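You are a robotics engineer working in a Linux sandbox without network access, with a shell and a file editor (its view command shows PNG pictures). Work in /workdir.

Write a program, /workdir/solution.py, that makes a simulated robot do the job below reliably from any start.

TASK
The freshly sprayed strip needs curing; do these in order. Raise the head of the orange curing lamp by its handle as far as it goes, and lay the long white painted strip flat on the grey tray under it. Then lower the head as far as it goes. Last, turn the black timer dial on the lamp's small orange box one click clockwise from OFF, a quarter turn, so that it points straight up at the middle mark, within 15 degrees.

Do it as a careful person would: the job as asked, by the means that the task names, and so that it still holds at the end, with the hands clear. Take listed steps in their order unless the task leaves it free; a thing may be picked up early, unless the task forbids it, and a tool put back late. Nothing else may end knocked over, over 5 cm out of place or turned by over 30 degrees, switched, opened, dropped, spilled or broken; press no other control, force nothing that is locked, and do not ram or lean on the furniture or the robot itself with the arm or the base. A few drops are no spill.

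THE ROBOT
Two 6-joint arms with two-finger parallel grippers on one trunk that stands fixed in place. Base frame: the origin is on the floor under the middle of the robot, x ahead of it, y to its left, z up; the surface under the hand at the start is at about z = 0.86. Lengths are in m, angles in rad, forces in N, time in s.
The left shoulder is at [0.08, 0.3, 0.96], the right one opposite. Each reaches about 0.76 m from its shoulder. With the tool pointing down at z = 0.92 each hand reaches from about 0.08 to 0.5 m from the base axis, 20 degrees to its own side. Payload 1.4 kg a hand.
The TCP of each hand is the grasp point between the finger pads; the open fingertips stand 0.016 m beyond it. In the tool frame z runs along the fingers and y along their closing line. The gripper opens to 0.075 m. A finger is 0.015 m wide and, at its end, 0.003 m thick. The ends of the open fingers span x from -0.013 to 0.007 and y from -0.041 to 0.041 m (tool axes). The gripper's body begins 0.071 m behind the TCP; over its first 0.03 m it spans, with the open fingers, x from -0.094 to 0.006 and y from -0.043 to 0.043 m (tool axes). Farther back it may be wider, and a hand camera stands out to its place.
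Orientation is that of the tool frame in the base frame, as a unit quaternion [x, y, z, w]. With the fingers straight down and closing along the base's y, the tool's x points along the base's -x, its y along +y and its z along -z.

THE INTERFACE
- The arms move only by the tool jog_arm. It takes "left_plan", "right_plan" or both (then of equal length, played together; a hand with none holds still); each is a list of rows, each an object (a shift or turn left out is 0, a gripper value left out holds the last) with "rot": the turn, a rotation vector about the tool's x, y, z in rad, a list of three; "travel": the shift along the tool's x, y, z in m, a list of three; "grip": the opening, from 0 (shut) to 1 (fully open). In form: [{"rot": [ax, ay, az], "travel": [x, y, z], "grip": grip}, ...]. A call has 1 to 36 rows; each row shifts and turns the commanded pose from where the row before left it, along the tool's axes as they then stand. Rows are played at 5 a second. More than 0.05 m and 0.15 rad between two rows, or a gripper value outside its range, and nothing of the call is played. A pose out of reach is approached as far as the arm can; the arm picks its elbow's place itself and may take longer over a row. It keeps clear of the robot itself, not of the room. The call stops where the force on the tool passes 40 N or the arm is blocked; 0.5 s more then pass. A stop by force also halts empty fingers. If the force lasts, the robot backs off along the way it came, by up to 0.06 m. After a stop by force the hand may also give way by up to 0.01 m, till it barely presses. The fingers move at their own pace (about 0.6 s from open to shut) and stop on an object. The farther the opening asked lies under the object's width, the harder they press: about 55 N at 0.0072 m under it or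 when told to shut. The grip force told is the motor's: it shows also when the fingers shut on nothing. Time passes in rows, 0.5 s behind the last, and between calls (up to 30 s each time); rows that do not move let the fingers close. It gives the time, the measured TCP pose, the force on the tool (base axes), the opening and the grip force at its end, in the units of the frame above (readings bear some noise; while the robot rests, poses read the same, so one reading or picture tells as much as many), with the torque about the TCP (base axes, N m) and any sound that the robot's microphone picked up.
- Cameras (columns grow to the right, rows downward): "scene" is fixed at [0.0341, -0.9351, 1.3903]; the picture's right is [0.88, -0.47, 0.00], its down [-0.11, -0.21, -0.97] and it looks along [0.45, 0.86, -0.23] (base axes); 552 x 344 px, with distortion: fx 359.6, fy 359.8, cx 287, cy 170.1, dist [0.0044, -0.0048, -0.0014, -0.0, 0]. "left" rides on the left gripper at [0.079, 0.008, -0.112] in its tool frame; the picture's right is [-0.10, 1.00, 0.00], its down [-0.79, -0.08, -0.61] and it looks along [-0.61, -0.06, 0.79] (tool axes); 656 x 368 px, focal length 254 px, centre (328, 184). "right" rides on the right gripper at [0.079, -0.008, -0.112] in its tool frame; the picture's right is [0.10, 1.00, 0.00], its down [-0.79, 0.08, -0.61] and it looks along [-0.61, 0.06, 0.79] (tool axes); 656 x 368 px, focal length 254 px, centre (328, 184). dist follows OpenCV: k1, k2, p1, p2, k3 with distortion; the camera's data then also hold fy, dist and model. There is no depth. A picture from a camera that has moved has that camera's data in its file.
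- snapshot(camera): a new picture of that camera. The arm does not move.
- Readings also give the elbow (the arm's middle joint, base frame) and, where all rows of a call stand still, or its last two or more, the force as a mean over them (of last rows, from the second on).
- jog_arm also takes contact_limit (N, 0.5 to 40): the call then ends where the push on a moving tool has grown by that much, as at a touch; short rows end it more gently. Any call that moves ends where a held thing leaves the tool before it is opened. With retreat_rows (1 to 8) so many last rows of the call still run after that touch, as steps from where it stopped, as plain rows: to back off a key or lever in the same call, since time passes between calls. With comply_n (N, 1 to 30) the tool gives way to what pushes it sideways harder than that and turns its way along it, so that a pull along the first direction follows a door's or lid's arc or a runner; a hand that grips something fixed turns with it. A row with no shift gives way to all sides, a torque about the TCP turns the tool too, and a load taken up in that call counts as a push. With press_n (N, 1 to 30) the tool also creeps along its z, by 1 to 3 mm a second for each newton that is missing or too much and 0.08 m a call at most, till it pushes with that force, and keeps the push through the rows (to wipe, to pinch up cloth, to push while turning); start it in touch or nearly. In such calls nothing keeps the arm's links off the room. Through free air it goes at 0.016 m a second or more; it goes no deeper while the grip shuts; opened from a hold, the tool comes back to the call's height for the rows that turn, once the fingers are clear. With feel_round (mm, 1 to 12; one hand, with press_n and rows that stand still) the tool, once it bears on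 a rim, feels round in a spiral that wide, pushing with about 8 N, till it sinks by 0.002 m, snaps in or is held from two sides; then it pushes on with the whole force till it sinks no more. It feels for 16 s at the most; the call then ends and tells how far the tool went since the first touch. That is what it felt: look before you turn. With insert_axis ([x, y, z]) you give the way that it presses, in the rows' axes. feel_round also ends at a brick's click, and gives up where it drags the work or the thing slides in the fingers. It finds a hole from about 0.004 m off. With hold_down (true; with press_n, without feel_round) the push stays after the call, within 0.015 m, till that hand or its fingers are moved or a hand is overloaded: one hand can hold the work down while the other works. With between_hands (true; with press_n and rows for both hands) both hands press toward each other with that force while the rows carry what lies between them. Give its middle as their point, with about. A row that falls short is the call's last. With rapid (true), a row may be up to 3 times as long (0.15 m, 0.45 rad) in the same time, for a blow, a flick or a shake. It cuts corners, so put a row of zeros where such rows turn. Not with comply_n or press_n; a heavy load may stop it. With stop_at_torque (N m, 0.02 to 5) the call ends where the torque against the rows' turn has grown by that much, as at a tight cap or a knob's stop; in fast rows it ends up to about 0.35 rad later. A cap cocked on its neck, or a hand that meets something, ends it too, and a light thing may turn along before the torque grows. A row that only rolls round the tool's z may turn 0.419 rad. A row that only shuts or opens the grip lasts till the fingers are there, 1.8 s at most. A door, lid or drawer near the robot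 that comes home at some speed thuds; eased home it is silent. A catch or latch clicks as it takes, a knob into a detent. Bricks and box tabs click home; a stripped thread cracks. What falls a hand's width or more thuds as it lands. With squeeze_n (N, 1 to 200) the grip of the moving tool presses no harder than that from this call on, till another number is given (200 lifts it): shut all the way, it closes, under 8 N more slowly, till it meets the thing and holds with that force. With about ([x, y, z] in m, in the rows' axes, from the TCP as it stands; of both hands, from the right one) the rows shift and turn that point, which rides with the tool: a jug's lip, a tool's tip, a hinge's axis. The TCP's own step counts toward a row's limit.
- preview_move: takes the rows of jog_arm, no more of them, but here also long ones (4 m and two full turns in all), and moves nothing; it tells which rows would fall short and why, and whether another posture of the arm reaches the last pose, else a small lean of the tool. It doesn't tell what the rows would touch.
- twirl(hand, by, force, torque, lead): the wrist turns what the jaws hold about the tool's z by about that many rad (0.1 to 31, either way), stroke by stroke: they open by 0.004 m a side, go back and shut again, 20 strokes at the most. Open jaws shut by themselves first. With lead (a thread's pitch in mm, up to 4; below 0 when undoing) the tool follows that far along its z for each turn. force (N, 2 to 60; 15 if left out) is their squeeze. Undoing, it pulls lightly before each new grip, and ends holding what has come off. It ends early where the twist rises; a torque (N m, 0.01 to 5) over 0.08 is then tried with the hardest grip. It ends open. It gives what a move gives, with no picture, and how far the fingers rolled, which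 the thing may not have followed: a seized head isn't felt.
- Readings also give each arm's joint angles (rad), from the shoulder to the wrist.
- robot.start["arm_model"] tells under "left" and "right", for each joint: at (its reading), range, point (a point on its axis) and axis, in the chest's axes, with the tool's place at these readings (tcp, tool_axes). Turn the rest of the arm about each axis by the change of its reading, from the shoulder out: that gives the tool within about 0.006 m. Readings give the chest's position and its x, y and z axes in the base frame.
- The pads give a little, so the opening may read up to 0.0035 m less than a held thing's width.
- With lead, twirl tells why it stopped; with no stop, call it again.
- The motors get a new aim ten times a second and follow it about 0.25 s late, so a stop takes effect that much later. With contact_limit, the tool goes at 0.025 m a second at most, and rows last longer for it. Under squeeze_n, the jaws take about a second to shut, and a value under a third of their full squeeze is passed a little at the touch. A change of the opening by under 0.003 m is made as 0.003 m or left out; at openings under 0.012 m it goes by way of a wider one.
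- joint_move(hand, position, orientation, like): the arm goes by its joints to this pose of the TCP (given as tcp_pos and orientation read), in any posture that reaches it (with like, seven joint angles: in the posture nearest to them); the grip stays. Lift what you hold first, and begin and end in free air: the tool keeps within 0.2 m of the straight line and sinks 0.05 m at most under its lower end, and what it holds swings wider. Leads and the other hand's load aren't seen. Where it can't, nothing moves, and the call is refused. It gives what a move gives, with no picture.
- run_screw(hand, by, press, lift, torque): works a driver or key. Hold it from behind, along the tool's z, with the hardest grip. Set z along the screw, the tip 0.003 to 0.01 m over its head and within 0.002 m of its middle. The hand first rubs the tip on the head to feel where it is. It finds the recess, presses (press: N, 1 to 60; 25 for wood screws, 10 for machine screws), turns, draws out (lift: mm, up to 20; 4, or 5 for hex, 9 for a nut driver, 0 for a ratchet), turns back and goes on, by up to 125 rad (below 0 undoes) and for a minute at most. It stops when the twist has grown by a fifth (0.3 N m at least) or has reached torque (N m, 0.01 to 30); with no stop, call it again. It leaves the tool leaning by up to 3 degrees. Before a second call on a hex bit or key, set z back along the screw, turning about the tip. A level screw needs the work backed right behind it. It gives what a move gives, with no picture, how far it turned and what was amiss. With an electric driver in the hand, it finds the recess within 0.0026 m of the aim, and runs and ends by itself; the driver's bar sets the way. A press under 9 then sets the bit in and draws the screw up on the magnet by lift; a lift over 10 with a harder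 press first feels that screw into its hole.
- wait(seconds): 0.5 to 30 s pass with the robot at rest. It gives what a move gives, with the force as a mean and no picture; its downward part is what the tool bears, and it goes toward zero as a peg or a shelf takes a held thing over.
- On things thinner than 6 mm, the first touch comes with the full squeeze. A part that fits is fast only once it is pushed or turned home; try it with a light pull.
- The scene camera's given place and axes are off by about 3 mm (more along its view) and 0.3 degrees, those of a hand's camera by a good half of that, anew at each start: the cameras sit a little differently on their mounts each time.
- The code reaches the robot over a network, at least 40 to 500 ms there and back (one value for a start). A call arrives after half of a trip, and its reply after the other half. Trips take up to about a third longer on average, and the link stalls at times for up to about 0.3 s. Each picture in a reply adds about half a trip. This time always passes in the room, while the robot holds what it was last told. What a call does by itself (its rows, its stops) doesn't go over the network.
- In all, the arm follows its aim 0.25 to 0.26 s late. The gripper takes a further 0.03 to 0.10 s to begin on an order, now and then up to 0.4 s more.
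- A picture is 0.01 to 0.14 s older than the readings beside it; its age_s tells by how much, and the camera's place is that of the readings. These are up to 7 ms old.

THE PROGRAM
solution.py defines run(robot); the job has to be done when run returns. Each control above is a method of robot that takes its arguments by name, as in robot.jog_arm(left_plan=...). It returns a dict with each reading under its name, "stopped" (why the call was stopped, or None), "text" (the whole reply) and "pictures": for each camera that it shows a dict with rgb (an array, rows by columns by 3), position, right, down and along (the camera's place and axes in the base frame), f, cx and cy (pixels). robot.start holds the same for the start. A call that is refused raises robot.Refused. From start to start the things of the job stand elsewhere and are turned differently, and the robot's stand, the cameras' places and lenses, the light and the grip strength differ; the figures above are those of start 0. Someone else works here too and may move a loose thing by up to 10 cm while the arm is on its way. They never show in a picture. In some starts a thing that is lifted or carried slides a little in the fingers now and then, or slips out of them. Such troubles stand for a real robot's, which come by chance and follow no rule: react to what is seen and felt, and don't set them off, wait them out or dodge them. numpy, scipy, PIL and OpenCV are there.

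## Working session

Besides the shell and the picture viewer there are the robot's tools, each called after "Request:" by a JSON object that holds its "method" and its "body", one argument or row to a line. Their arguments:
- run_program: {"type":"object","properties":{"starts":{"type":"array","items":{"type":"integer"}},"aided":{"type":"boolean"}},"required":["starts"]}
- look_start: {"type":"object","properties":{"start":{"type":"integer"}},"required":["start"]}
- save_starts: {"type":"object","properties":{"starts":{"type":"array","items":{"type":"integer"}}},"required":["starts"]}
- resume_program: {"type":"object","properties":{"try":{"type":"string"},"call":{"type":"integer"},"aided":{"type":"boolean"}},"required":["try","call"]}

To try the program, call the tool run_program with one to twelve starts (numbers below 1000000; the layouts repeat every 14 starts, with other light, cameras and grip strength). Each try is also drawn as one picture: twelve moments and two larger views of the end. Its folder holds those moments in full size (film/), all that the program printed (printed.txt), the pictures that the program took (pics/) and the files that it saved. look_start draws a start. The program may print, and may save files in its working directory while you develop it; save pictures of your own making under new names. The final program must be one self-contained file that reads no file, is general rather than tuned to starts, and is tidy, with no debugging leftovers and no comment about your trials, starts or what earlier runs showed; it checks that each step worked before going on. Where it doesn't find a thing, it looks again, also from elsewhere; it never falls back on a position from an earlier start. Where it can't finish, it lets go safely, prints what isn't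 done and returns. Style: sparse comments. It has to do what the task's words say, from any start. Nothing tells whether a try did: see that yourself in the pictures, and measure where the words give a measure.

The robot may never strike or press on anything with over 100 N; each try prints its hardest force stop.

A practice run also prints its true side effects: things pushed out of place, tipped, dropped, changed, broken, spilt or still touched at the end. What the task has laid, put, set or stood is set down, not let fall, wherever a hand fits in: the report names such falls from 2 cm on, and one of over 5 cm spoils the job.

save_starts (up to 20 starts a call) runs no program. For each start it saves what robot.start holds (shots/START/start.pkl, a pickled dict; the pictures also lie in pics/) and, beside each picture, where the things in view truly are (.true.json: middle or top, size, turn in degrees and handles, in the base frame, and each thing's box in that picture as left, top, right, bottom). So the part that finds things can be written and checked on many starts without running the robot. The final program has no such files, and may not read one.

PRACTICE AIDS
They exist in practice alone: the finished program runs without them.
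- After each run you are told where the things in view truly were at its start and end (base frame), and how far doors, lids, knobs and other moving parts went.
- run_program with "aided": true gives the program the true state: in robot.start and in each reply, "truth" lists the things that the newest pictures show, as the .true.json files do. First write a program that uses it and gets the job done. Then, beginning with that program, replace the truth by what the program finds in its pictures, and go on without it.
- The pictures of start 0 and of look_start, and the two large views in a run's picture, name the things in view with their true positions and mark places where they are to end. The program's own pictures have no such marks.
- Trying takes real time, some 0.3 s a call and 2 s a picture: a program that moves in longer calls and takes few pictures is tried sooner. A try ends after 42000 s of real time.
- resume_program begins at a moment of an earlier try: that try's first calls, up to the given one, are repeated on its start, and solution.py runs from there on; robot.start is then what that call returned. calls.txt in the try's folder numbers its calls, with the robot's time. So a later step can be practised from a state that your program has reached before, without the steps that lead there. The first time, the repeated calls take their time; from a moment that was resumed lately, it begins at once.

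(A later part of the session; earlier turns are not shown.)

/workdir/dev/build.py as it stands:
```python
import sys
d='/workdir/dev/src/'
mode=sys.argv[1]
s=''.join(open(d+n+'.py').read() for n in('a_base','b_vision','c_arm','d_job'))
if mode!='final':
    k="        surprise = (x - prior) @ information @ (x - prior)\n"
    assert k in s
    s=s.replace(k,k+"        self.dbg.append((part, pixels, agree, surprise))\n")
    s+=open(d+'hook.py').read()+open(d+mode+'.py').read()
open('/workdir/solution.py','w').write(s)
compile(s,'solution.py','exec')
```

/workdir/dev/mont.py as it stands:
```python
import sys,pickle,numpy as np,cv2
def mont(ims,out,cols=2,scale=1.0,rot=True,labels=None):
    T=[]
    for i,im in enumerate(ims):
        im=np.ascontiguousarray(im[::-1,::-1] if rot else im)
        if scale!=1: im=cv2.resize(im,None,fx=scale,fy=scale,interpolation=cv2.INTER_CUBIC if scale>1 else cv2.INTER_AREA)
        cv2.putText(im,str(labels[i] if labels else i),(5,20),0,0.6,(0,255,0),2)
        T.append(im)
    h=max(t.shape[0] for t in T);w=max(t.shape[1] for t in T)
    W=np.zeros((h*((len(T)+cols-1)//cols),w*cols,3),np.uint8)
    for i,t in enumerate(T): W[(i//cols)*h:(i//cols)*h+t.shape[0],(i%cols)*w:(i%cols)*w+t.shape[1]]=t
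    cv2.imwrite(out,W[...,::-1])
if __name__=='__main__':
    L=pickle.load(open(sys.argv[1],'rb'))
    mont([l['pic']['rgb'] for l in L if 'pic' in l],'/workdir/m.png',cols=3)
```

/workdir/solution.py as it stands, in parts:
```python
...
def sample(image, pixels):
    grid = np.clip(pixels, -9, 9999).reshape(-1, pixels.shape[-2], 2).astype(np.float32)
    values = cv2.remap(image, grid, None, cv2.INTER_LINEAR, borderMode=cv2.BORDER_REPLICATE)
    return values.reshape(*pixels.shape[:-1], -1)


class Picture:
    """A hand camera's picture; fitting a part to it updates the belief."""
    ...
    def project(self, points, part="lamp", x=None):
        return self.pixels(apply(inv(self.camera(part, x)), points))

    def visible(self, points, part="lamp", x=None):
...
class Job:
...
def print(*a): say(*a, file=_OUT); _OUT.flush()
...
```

```bash
cd /workdir/dev; awk '/>> plan_carry/{n++} n>=2' ../runs/025_start26/dev.txt | cut -c1-150 | head -60; cat show2.py
```

```text
>> plan_carry
   hold [-25.7   0.   11.8] tilt 39 goal [-102.9   13.9   24. ] [ 0.   0.  76.4]
>> carry_strip
>> take_strip
  r t132.2 n3 at [-402.8  -30.5  217. ] lag [-1.5 -0.1  0.4] [-0.1 -0.1 -0.3] F [ 0.1  1.2 -0.6] w74.9  
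  r t136.2 n16 at [-199.    -0.9   87.2] lag [-0.2  0.8  2.2] [-0.3 -0.5 -0.3] F [-0.7  0.7 -0.6] w74.9  
    pic 11 lamp OK q0.90 n69 s4 [ 691.2 -220.6  860.2] [0.]
    pic 11 strip OK q1.00 n62 s1 [-200.7   51.6    9.3] [-88.7  -0.1  -0.1]
  r t138.5 n3 at [-199.6   24.4   49.5] lag [ 0.2 -0.7  1.6] [-0.6 -0.6  0.1] F [-0.3 -0.3  1.8] w74.9  
  r t139.7 n2 at [-199.6   25.3   49.9] lag [ 0.6 -1.4  2. ] [-0.4 -0.6  0.2] F [ 1.1 -0.2  1.1] w74.9  
    pic 12 lamp OK q0.92 n65 s2 [ 690.9 -220.6  860.4] [0.]
    pic 12 strip OK q1.00 n62 s0 [-200.4   51.2    9.2] [-88.5  -0.1  -0. ]
  r t141.8 n2 at [-200.7   25.3   39.4] lag [-0.4 -1.6  2.4] [-0.3 -0.6  0.1] F [ 0.6 -0.8  0.3] w74.9  
  r t142.9 n2 at [-197.9   27.1   34.4] lag [1.4 0.1 6.9] [-0.1 -1.1 -0. ] F [-0.6 -0.1  1.2] w74.9  
  r t144.0 n2 at [-200.1   25.8   19.1] lag [0.9 0.4 4. ] [-0.  -0.7 -0.2] F [ 0.7 -0.5  1.1] w74.9  
  r t145.6 n3 at [-199.7   25.9   18.7] lag [1.3 0.5 3.6] [-0.  -0.7 -0.1] F [-2.4  0.2  1.4] w65.5  
    pic 13 lamp OK q0.97 n64 s1 [ 690.9 -220.5  860.4] [0.]
    pic 13 strip OK q1.00 n52 s1 [-201.    49.9    9.1] [-88.5  -0.1  -0. ]
>> plan_route
  r t149.6 n3 at [-203.4   24.7   35.6] lag [ -5.1  -1.3 -17.7] [-0.7  2.5 -0.2] F [-0.1  0.3 -3.9] w65.5  
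  r t150.7 n2 at [-199.9   25.1   46. ] lag [ -5.2  -4.2 -17.5] [-1.7  2.3 -0. ] F [ 1.3  0.2 -3.9] w65.5  
  r t152.9 n7 at [-197.    20.9   47.5] lag [ -5.1  -3.  -16. ] [-1.6  2.2  0.1] F [-0.4  0.6 -3.8] w65.5  
  r t155.0 n7 at [-195.2   19.7   49.7] lag [ -4.1  -2.7 -13.9] [-1.6  1.9  0.1] F [-2.8  0.8 -4.7] w65.5  
  r t157.2 n7 at [-189.4   14.3   59.1] lag [-3.8 -3.  -4.5] [-1.6  0.7  0.1] F [-6.5  1.7 -3.3] w65.5  
  r t158.3 n2 at [-191.2   12.9   54. ] lag [-2.4 -1.6 -0.6] [-1.1  0.4  0.1] F [-1.9  1.2 -1.9] w65.5  
  r t159.4 n2 at [-193.6   12.1   49.8] lag [-3.  -0.9  0.2] [-0.7  0.1  0.2] F [ 0.4  0.5 -0.2] w65.5  
  r t162.4 n11 at [-172.8    3.4   46.1] lag [-65.1  13.6  -6.2] [ 0.3 13.4  5.7] F [-17.2  -1.    0.6] w65.3  
>> set_down
  r t165.9 n14 at [-179.5    3.8   25.1] lag [-4.1  0.4 -7.8] [-0.3  1.5 -0.1] F [ 4.6  0.  -0.1] w65.5  
  r t167.4 n3 at [-179.5    3.6   25. ] lag [-4.1  0.2 -7.9] [-0.3  1.5 -0.1] F [ 1.5  0.3 -0.3] w74.9  
  r t169.0 n4 at [-179.3    4.    58.5] lag [-2.3  0.4 -8.5] [-0.3  1.2  0. ] F [ 0.   0.3 -2.3] w74.9  
  r t173.2 n15 at [-397.9  -29.1  216.4] lag [ 2.4  2.  -0.3] [-0.  -0.4  0.1] F [ 0.6 -1.2 -0.2] w74.9  
>> find_strip
  r t174.8 n4 at [-401.1  -30.2  216.1] lag [-1.3  1.1  0.4] [0.1 0.4 0.1] F [ 2.4 -1.   2.4] w74.9  
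    pic 14 lamp OK q0.91 n214 s2 [ 690.8 -220.7  860.5] [0.]
  l t179.6 n4 at [-394.1  473.7  210.1] lag [ 5.2 -2.1 -4.4] [-0.2  0.5 -0.1] F [-0.6  0.9 -1.1] w74.9  
    pic 15 lamp OK q0.87 n120 s3 [ 690.8 -220.7  860.5] [0.]
    pic 15 mixer OK q0.89 n53 s0 [-176.4  591.2] []
  r t184.8 n7 at [-400.2  -28.3  219.1] lag [0.3 1.2 3.5] [ 0.1 -0.5 -0.3] F [-0.1  2.2  1. ] w74.9  
    pic 16 lamp OK q0.94 n205 s1 [ 690.8 -220.7  860.5] [0.]
  l t189.8 n7 at [-394.6  473.3  210.6] lag [ 6.1 -1.2 -1.8] [-0.   0.1  0.1] F [ 0.6 -1.4  0.2] w74.9  
    pic 17 lamp OK q0.86 n132 s1 [ 690.8 -220.6  860.5] [0.]
    pic 17 mixer OK q0.77 n48 s1 [-176.3  590.9] []
  r t195.9 n10 at [-400.2  -31.8  214.2] lag [-0.5  0.7 -1.4] [0.3 0.2 0.4] F [-0.9 -1.9 -3. ] w74.9  
    pic 18 lamp OK q0.94 n176 s1 [ 690.8 -220.7  860.5] [0.]
  l t201.9 n10 at [-394.4  475.7  212.3] lag [ 3.9 -1.7 -3.7] [-0.7  0.1 -0.3] F [-1.4  1.9 -2.9] w74.9  
    pic 19 lamp OK q0.96 n105 s2 [ 690.8 -220.6  860.4] [0.1]
    pic 19 mixer OK q0.88 n51 s0 [-176.4  590.9] []
  r t207.6 n10 at [-401.3  -29.6  216.2] lag [ 0.1  1.1 -0.1] [-0.  -0.5 -0.4] F [-2.2  0.2 -1.5] w74.9  
    pic 20 lamp OK q0.86 n111 s0 [ 690.8 -220.6  860.4] [0.1]
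  l t213.7 n9 at [-397.4  477.   212.6] lag [ 3.2  1.  -4.5] [-0.2 -0.2  0.1] F [-2.7  0.3 -4.7] w74.9  
    pic 21 lamp OK q0.83 n54 s1 [ 690.8 -220.5  860.4] [0.1]
    pic 21 mixer FAIL q0.81 n36 s1 [-176.3  590.9] []
  r t218.8 n7 at [-398.4  -29.6  219.7] lag [ 2.8 -0.7  3.2] [-0.1 -0.7 -0.1] F [1.2 0.9 2.1] w74.9  
    pic 22 lamp OK q0.85 n222 s2 [ 690.8 -220.5  860.4] [0.1]
  l t225.5 n9 at [-395.9  474.2  206.7] lag [ 5.7  0.1 -6.2] [0.1 0.7 0. ] F [ 0.9 -0.7 -0.5] w74.9  
    pic 23 lamp OK q0.91 n135 s1 [ 690.8 -220.4  860.4] [0.1]
    pic 23 mixer FAIL q0.59 n29 s1 [-176.3  590.8] []
  l t230.6 n3 at [-395.8  474.2  206.5] lag [ 5.7  0.2 -6.1] [0.  0.6 0.1] F [ 0.7 -1.8 -0.8] w74.9  
  l t232.4 n5 at [-412.1  490.1  241.2] lag [ 4.6 -0.6 -4.4] [0.1 0.3 0.1] F [-1.5 -2.3 -2. ] w74.9  
import pickle,sys,glob,numpy as np,cv2
from mont import mont
ims=[];labels=[];cache={}
for a in sys.argv[2:]:
    s,i=a.split(':');run=f'/workdir/runs/{sys.argv[1]}_start{s}'
    P=cache.get(run) or cache.setdefault(run,pickle.load(open(run+'/log.pkl','rb'))['pics']);p=P[int(i)]
    im=p['pic']['rgb'].copy()
    for part,px,ag,_ in p['dbg']:
        for u,g in zip(px,ag): cv2.circle(im,tuple((u*16).round().astype(int)),18,((0,255,0) if part!='strip' else (0,90,255)) if g else (255,0,255),-1,cv2.LINE_AA,4)
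    ims.append(im);labels.append(a)
n=len(ims);mont(ims,'/workdir/m.png',cols=2 if n<=6 else 3,scale=1 if n<=6 else .8,labels=labels)
```

```bash
cd /workdir/dev; python3 show2.py 025 26:13 26:14 26:16 26:22 27:12 27:15
```

```text
(no output)
```

View /workdir/m.png

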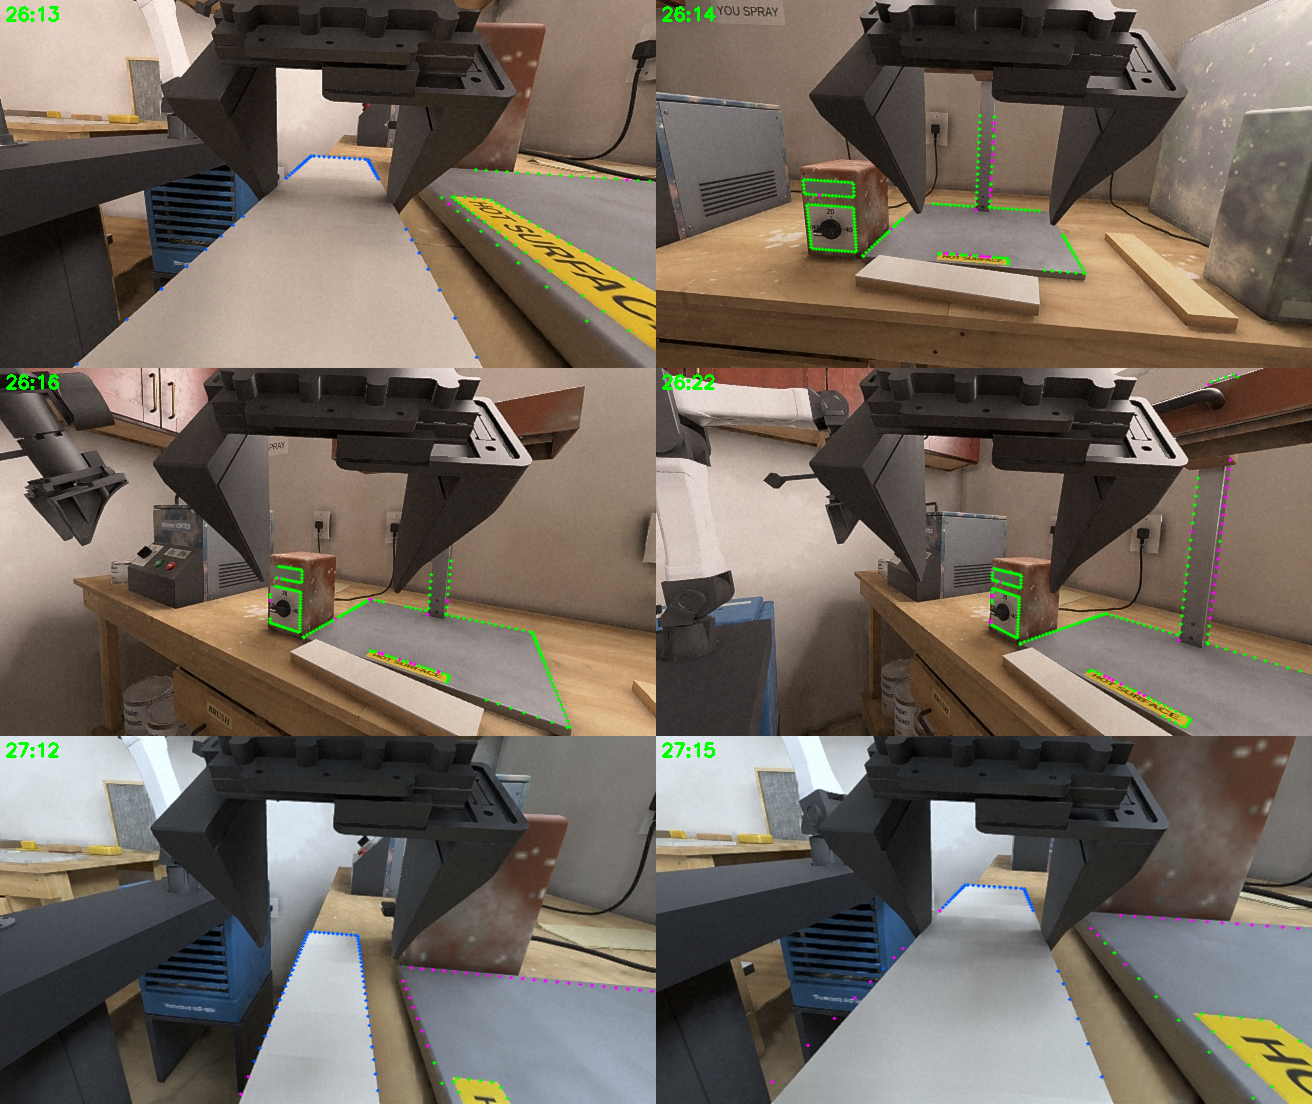

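```bash
cd /workdir/dev; python3 build.py final; cp ../solution.py sol_final.py; cat > off.py <<'E'
import pickle,glob,numpy as np,importlib,sys
import sol_final as S
from sol_final import *
class R: start=pickle.load(open('/workdir/shots/1/start.pkl','rb'))
def load(run):
    return pickle.load(open(f'/workdir/runs/{run}/log.pkl','rb'))['pics']
def rebuild(P,i,after=False):
    p=P[i];q=P[min(i+1,len(P)-1)] if after else p
    j=S.Job(R);b=j.belief
    assert b.slots==p['slots']
    b.x,b.cov=q['x'].copy(),q['cov'].copy()
    arm=getattr(j,p['side']);arm.reply=p['rep']
    return j,S.Picture(arm,p['pic'])
E
cat > col1.py <<'E'
from off import *
np.set_printoptions(precision=2,suppress=True)
def med(pic,pts,part='lamp',vis=True):
    k=pic.visible(pts,part) if vis else np.ones(len(pts),bool)
    if k.sum()<8: return np.full(3,np.nan)
    return np.median(sample(pic.features,pic.project(pts[k],part)[:,None]).reshape(-1,3),0)
g=lambda a,b,z:np.array([[x,y,z] for x in np.linspace(*a,9) for y in np.linspace(*b,9)])
runs=sorted(d.split('/')[3] for r in('014','016','020','025') for d in glob.glob(f'/workdir/runs/{r}_start*/log.pkl'))
seen=set()
for run in runs:
    s=run.split('start')[1]
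    if s in seen: continue
    seen.add(s);P=load(run)
    if P[0]['slots']!=S.Job(R).belief.slots: print(run,'slots');continue
    for side in('left','right'):
        for i,p in enumerate(P[:-1]):
            d=[d for d in p['dbg'] if d[0]=='strip' and d[2].mean()>.85]
            if p['side']==side and d:
                j,pic=rebuild(P,i,True)
                st=med(pic,g((-.12,.12),(-.02,.02),.0095),'strip')
                tr=med(pic,g((-.08,.15),(-.17,.17),.0145))
                be=med(pic,g((-.22,-.15),(-.2,.55),0))
                inner=cv2.erode(pic.hidden,np.ones((25,25),np.uint8))>.5
                fi=np.median(pic.features[inner],0)
                print(s.rjust(3),side[0],i,'strip %.2f %.2f %.2f'%tuple(st),'| tray %.2f %.2f %.2f'%tuple(tr),'| bench %.2f %.2f %.2f'%tuple(be),'| hand %.2f %.2f %.2f'%tuple(fi),'| p70 %.2f'%np.percentile(pic.features[...,0],70))
                break
E
python3 col1.py
```

```text
  0 l 6 strip 5.57 -0.00 0.00 | tray 5.37 0.00 0.00 | bench 5.29 0.44 0.17 | hand 4.08 0.09 0.05 | p70 5.02
  0 r 13 strip 5.27 0.03 0.01 | tray 4.97 -0.06 -0.02 | bench 5.05 0.40 0.15 | hand 3.71 0.04 0.03 | p70 4.78
  1 l 6 strip 5.57 -0.00 -0.00 | tray 5.39 -0.03 0.02 | bench 5.23 0.43 0.20 | hand 4.06 0.07 0.08 | p70 5.09
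  1 r 9 strip 5.38 0.10 0.04 | tray 5.11 -0.00 0.00 | bench 5.12 0.42 0.17 | hand 3.86 0.11 0.06 | p70 4.99
 10 l 6 strip 5.57 0.00 0.00 | tray 5.26 -0.04 -0.02 | bench 5.16 0.41 0.16 | hand 3.99 0.04 0.03 | p70 4.92
 10 r 9 strip 5.43 0.06 0.04 | tray 5.16 -0.05 -0.00 | bench 5.16 0.42 0.17 | hand 3.96 0.04 0.04 | p70 5.06
 11 l 8 strip 5.57 0.00 0.00 | tray 5.40 -0.04 -0.04 | bench 5.35 0.38 0.11 | hand 4.15 0.04 0.00 | p70 5.05
 11 r 11 strip 5.38 0.10 0.03 | tray 5.09 0.01 -0.01 | bench 5.16 0.46 0.16 | hand 3.91 0.10 0.04 | p70 4.92
 12 l 6 strip 5.56 -0.01 -0.00 | tray 5.29 -0.05 -0.02 | bench 5.20 0.39 0.15 | hand 4.01 0.02 0.02 | p70 4.93
  2 l 6 strip 5.52 0.02 0.00 | tray 5.29 -0.05 -0.02 | bench 5.25 0.38 0.14 | hand 3.96 0.02 0.02 | p70 4.88
  2 r 13 strip 5.37 0.05 0.02 | tray 5.08 -0.06 -0.02 | bench 5.13 0.41 0.16 | hand 3.89 0.03 0.02 | p70 4.87
  3 l 6 strip 5.57 0.00 -0.00 | tray 5.37 -0.08 -0.04 | bench 5.27 0.37 0.13 | hand 4.12 -0.00 0.00 | p70 5.05
  3 r 9 strip 5.34 0.04 0.03 | tray 5.06 -0.07 -0.01 | bench 5.09 0.39 0.16 | hand 3.88 0.02 0.03 | p70 4.91
  4 l 6 strip 5.57 0.00 0.00 | tray 5.27 -0.05 -0.02 | bench 5.16 0.41 0.16 | hand 3.94 0.04 0.03 | p70 4.92
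  4 r 12 strip 5.31 0.11 0.05 | tray 5.03 0.00 0.01 | bench 5.03 0.48 0.19 | hand 3.82 0.10 0.06 | p70 4.91
  5 l 6 strip 5.57 -0.00 -0.00 | tray 5.36 -0.04 -0.01 | bench 5.30 0.41 0.17 | hand 4.02 0.05 0.04 | p70 5.05
  5 r 9 strip 5.41 0.08 0.04 | tray 5.09 -0.02 -0.00 | bench 5.14 0.45 0.17 | hand 3.90 0.07 0.04 | p70 4.92
  6 l 6 strip 5.35 -0.00 -0.00 | tray 5.01 -0.07 -0.03 | bench 4.97 0.38 0.15 | hand 3.71 0.02 0.02 | p70 4.73
  6 r 9 strip 5.42 0.14 0.07 | tray 5.14 0.03 0.04 | bench 5.14 0.46 0.20 | hand 3.95 0.13 0.08 | p70 5.00
  7 l 9 strip 5.36 0.03 0.01 | tray 5.10 -0.02 -0.00 | bench 5.07 0.42 0.16 | hand 3.82 0.06 0.04 | p70 4.74
  7 r 17 strip 5.46 0.09 0.05 | tray 5.16 -0.01 0.01 | bench 5.25 0.45 0.18 | hand 4.02 0.08 0.06 | p70 5.04
  8 l 6 strip 5.52 -0.01 -0.01 | tray 5.20 -0.02 -0.01 | bench 5.15 0.42 0.16 | hand 3.90 0.06 0.04 | p70 4.84
  8 r 9 strip 5.11 0.16 0.08 | tray 4.80 0.05 0.04 | bench 4.87 0.54 0.22 | hand 3.59 0.15 0.09 | p70 4.57
 13 l 7 strip 5.57 0.00 -0.00 | tray 5.32 -0.01 0.01 | bench 5.23 0.44 0.18 | hand 4.02 0.08 0.05 | p70 4.97
 13 r 10 strip 5.42 0.01 -0.00 | tray 5.14 -0.10 -0.04 | bench 5.20 0.37 0.13 | hand 3.95 -0.01 -0.00 | p70 5.04
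 14 l 6 strip 5.57 -0.00 -0.00 | tray 5.53 0.01 0.03 | bench 5.39 0.39 0.13 | hand 4.19 0.10 0.08 | p70 5.15
 14 r 10 strip 5.48 0.08 0.05 | tray 5.19 -0.02 0.01 | bench 5.21 0.45 0.18 | hand 3.97 0.08 0.06 | p70 5.02
 15 l 6 strip 5.57 0.00 0.00 | tray 5.29 -0.05 -0.01 | bench 5.13 0.41 0.17 | hand 3.92 0.04 0.03 | p70 4.97
 15 r 10 strip 5.43 -0.04 -0.04 | tray 5.17 -0.14 -0.08 | bench 5.23 0.29 0.09 | hand 3.92 -0.05 -0.04 | p70 5.09
 16 l 6 strip 5.57 -0.00 0.00 | tray 5.37 -0.06 -0.02 | bench 5.31 0.38 0.14 | hand 4.11 0.02 0.02 | p70 5.04
 16 r 10 strip 5.28 0.02 0.01 | tray 5.01 -0.09 -0.03 | bench 5.05 0.38 0.14 | hand 3.85 -0.00 0.01 | p70 4.84
 19 l 6 strip 5.53 0.00 -0.01 | tray 5.25 -0.06 -0.03 | bench 5.16 0.39 0.15 | hand 3.94 0.03 0.01 | p70 4.97
 19 r 14 strip 5.45 0.11 0.06 | tray 5.13 -0.00 0.02 | bench 5.17 0.47 0.20 | hand 3.98 0.09 0.07 | p70 4.98
 20 l 6 strip 5.57 0.00 0.00 | tray 5.31 -0.11 -0.05 | bench 5.26 0.34 0.12 | hand 4.00 -0.03 -0.01 | p70 5.00
 20 r 10 strip 5.44 0.01 0.01 | tray 5.15 -0.10 -0.03 | bench 5.12 0.34 0.14 | hand 3.94 -0.00 0.02 | p70 5.01
 24 l 6 strip 5.56 0.02 0.01 | tray 5.29 -0.03 -0.01 | bench 5.20 0.42 0.17 | hand 3.95 0.06 0.04 | p70 4.91
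 24 r 10 strip 5.35 0.02 -0.01 | tray 5.09 -0.08 -0.04 | bench 5.14 0.38 0.13 | hand 3.94 0.00 -0.00 | p70 5.02
 25 l 6 strip 5.57 0.00 0.00 | tray 5.33 -0.08 -0.04 | bench 5.30 0.36 0.13 | hand 4.02 0.00 0.00 | p70 4.92
 25 r 10 strip 5.44 0.15 0.08 | tray 5.13 0.04 0.04 | bench 5.21 0.51 0.22 | hand 3.94 0.14 0.09 | p70 4.93
 26 l 6 strip 5.57 0.00 -0.00 | tray 5.39 0.00 0.00 | bench 5.30 0.43 0.17 | hand 4.10 0.09 0.06 | p70 5.05
 26 r 10 strip 5.32 0.17 0.09 | tray 5.02 0.08 0.06 | bench 5.05 0.55 0.23 | hand 3.90 0.18 0.11 | p70 4.85
 27 l 7 strip 5.57 -0.00 -0.00 | tray 5.37 -0.05 -0.01 | bench 5.26 0.38 0.16 | hand 4.00 0.02 0.03 | p70 4.94
 27 r 11 strip 5.40 -0.06 -0.04 | tray 5.11 -0.16 -0.07 | bench 5.19 0.31 0.10 | hand 3.92 -0.08 -0.03 | p70 4.98
 28 l 6 strip 5.52 -0.00 -0.00 | tray 5.26 -0.04 -0.01 | bench 5.14 0.41 0.17 | hand 3.89 0.04 0.03 | p70 4.85
 28 r 13 strip 5.38 0.09 0.05 | tray 5.09 -0.02 0.01 | bench 5.18 0.45 0.18 | hand 3.87 0.09 0.06 | p70 4.94
 29 l 6 strip 5.57 0.00 0.00 | tray 5.43 -0.14 -0.06 | bench 5.28 0.32 0.12 | hand 4.04 -0.05 -0.02 | p70 5.09
 29 r 14 strip 5.44 0.09 0.04 | tray 5.15 -0.01 0.01 | bench 5.24 0.41 0.17 | hand 3.86 0.09 0.06 | p70 5.04
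 30 l 6 strip 5.54 0.03 0.02 | tray 5.27 -0.03 -0.00 | bench 5.22 0.41 0.16 | hand 4.02 0.04 0.04 | p70 4.94
 30 r 10 strip 5.39 0.01 -0.01 | tray 5.06 -0.10 -0.05 | bench 5.16 0.36 0.12 | hand 3.94 -0.01 -0.01 | p70 4.87
 31 l 6 strip 5.54 0.02 0.01 | tray 5.28 -0.02 0.00 | bench 5.17 0.42 0.17 | hand 3.97 0.06 0.05 | p70 4.93
 31 r 10 strip 5.40 0.05 0.03 | tray 5.13 -0.05 -0.01 | bench 5.20 0.41 0.16 | hand 3.94 0.03 0.03 | p70 4.98
 32 l 6 strip 5.43 -0.01 -0.01 | tray 5.13 -0.04 -0.02 | bench 4.97 0.41 0.16 | hand 3.80 0.04 0.02 | p70 4.80
 32 r 10 strip 5.34 0.09 0.04 | tray 5.06 -0.02 0.00 | bench 5.13 0.44 0.18 | hand 3.85 0.08 0.05 | p70 4.93
 33 l 6 strip 5.55 -0.01 -0.01 | tray 5.27 -0.03 -0.01 | bench 5.21 0.42 0.16 | hand 3.90 0.07 0.03 | p70 4.95
 33 r 10 strip 5.42 0.10 0.04 | tray 5.11 -0.01 0.00 | bench 5.17 0.46 0.18 | hand 3.96 0.09 0.05 | p70 4.95
 34 l 6 strip 5.57 0.01 0.00 | tray 5.24 0.00 0.01 | bench 5.18 0.46 0.18 | hand 3.91 0.09 0.05 | p70 4.92
 34 r 11 strip 5.42 0.08 0.02 | tray 5.11 -0.03 -0.02 | bench 5.13 0.41 0.15 | hand 3.83 0.08 0.03 | p70 4.95
 35 l 6 strip 5.56 0.02 -0.00 | tray 5.36 0.10 0.08 | bench 5.32 0.50 0.22 | hand 4.10 0.19 0.13 | p70 5.02
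 35 r 10 strip 5.47 -0.01 -0.01 | tray 5.19 -0.11 -0.05 | bench 5.27 0.35 0.12 | hand 3.98 -0.02 -0.01 | p70 5.03
```

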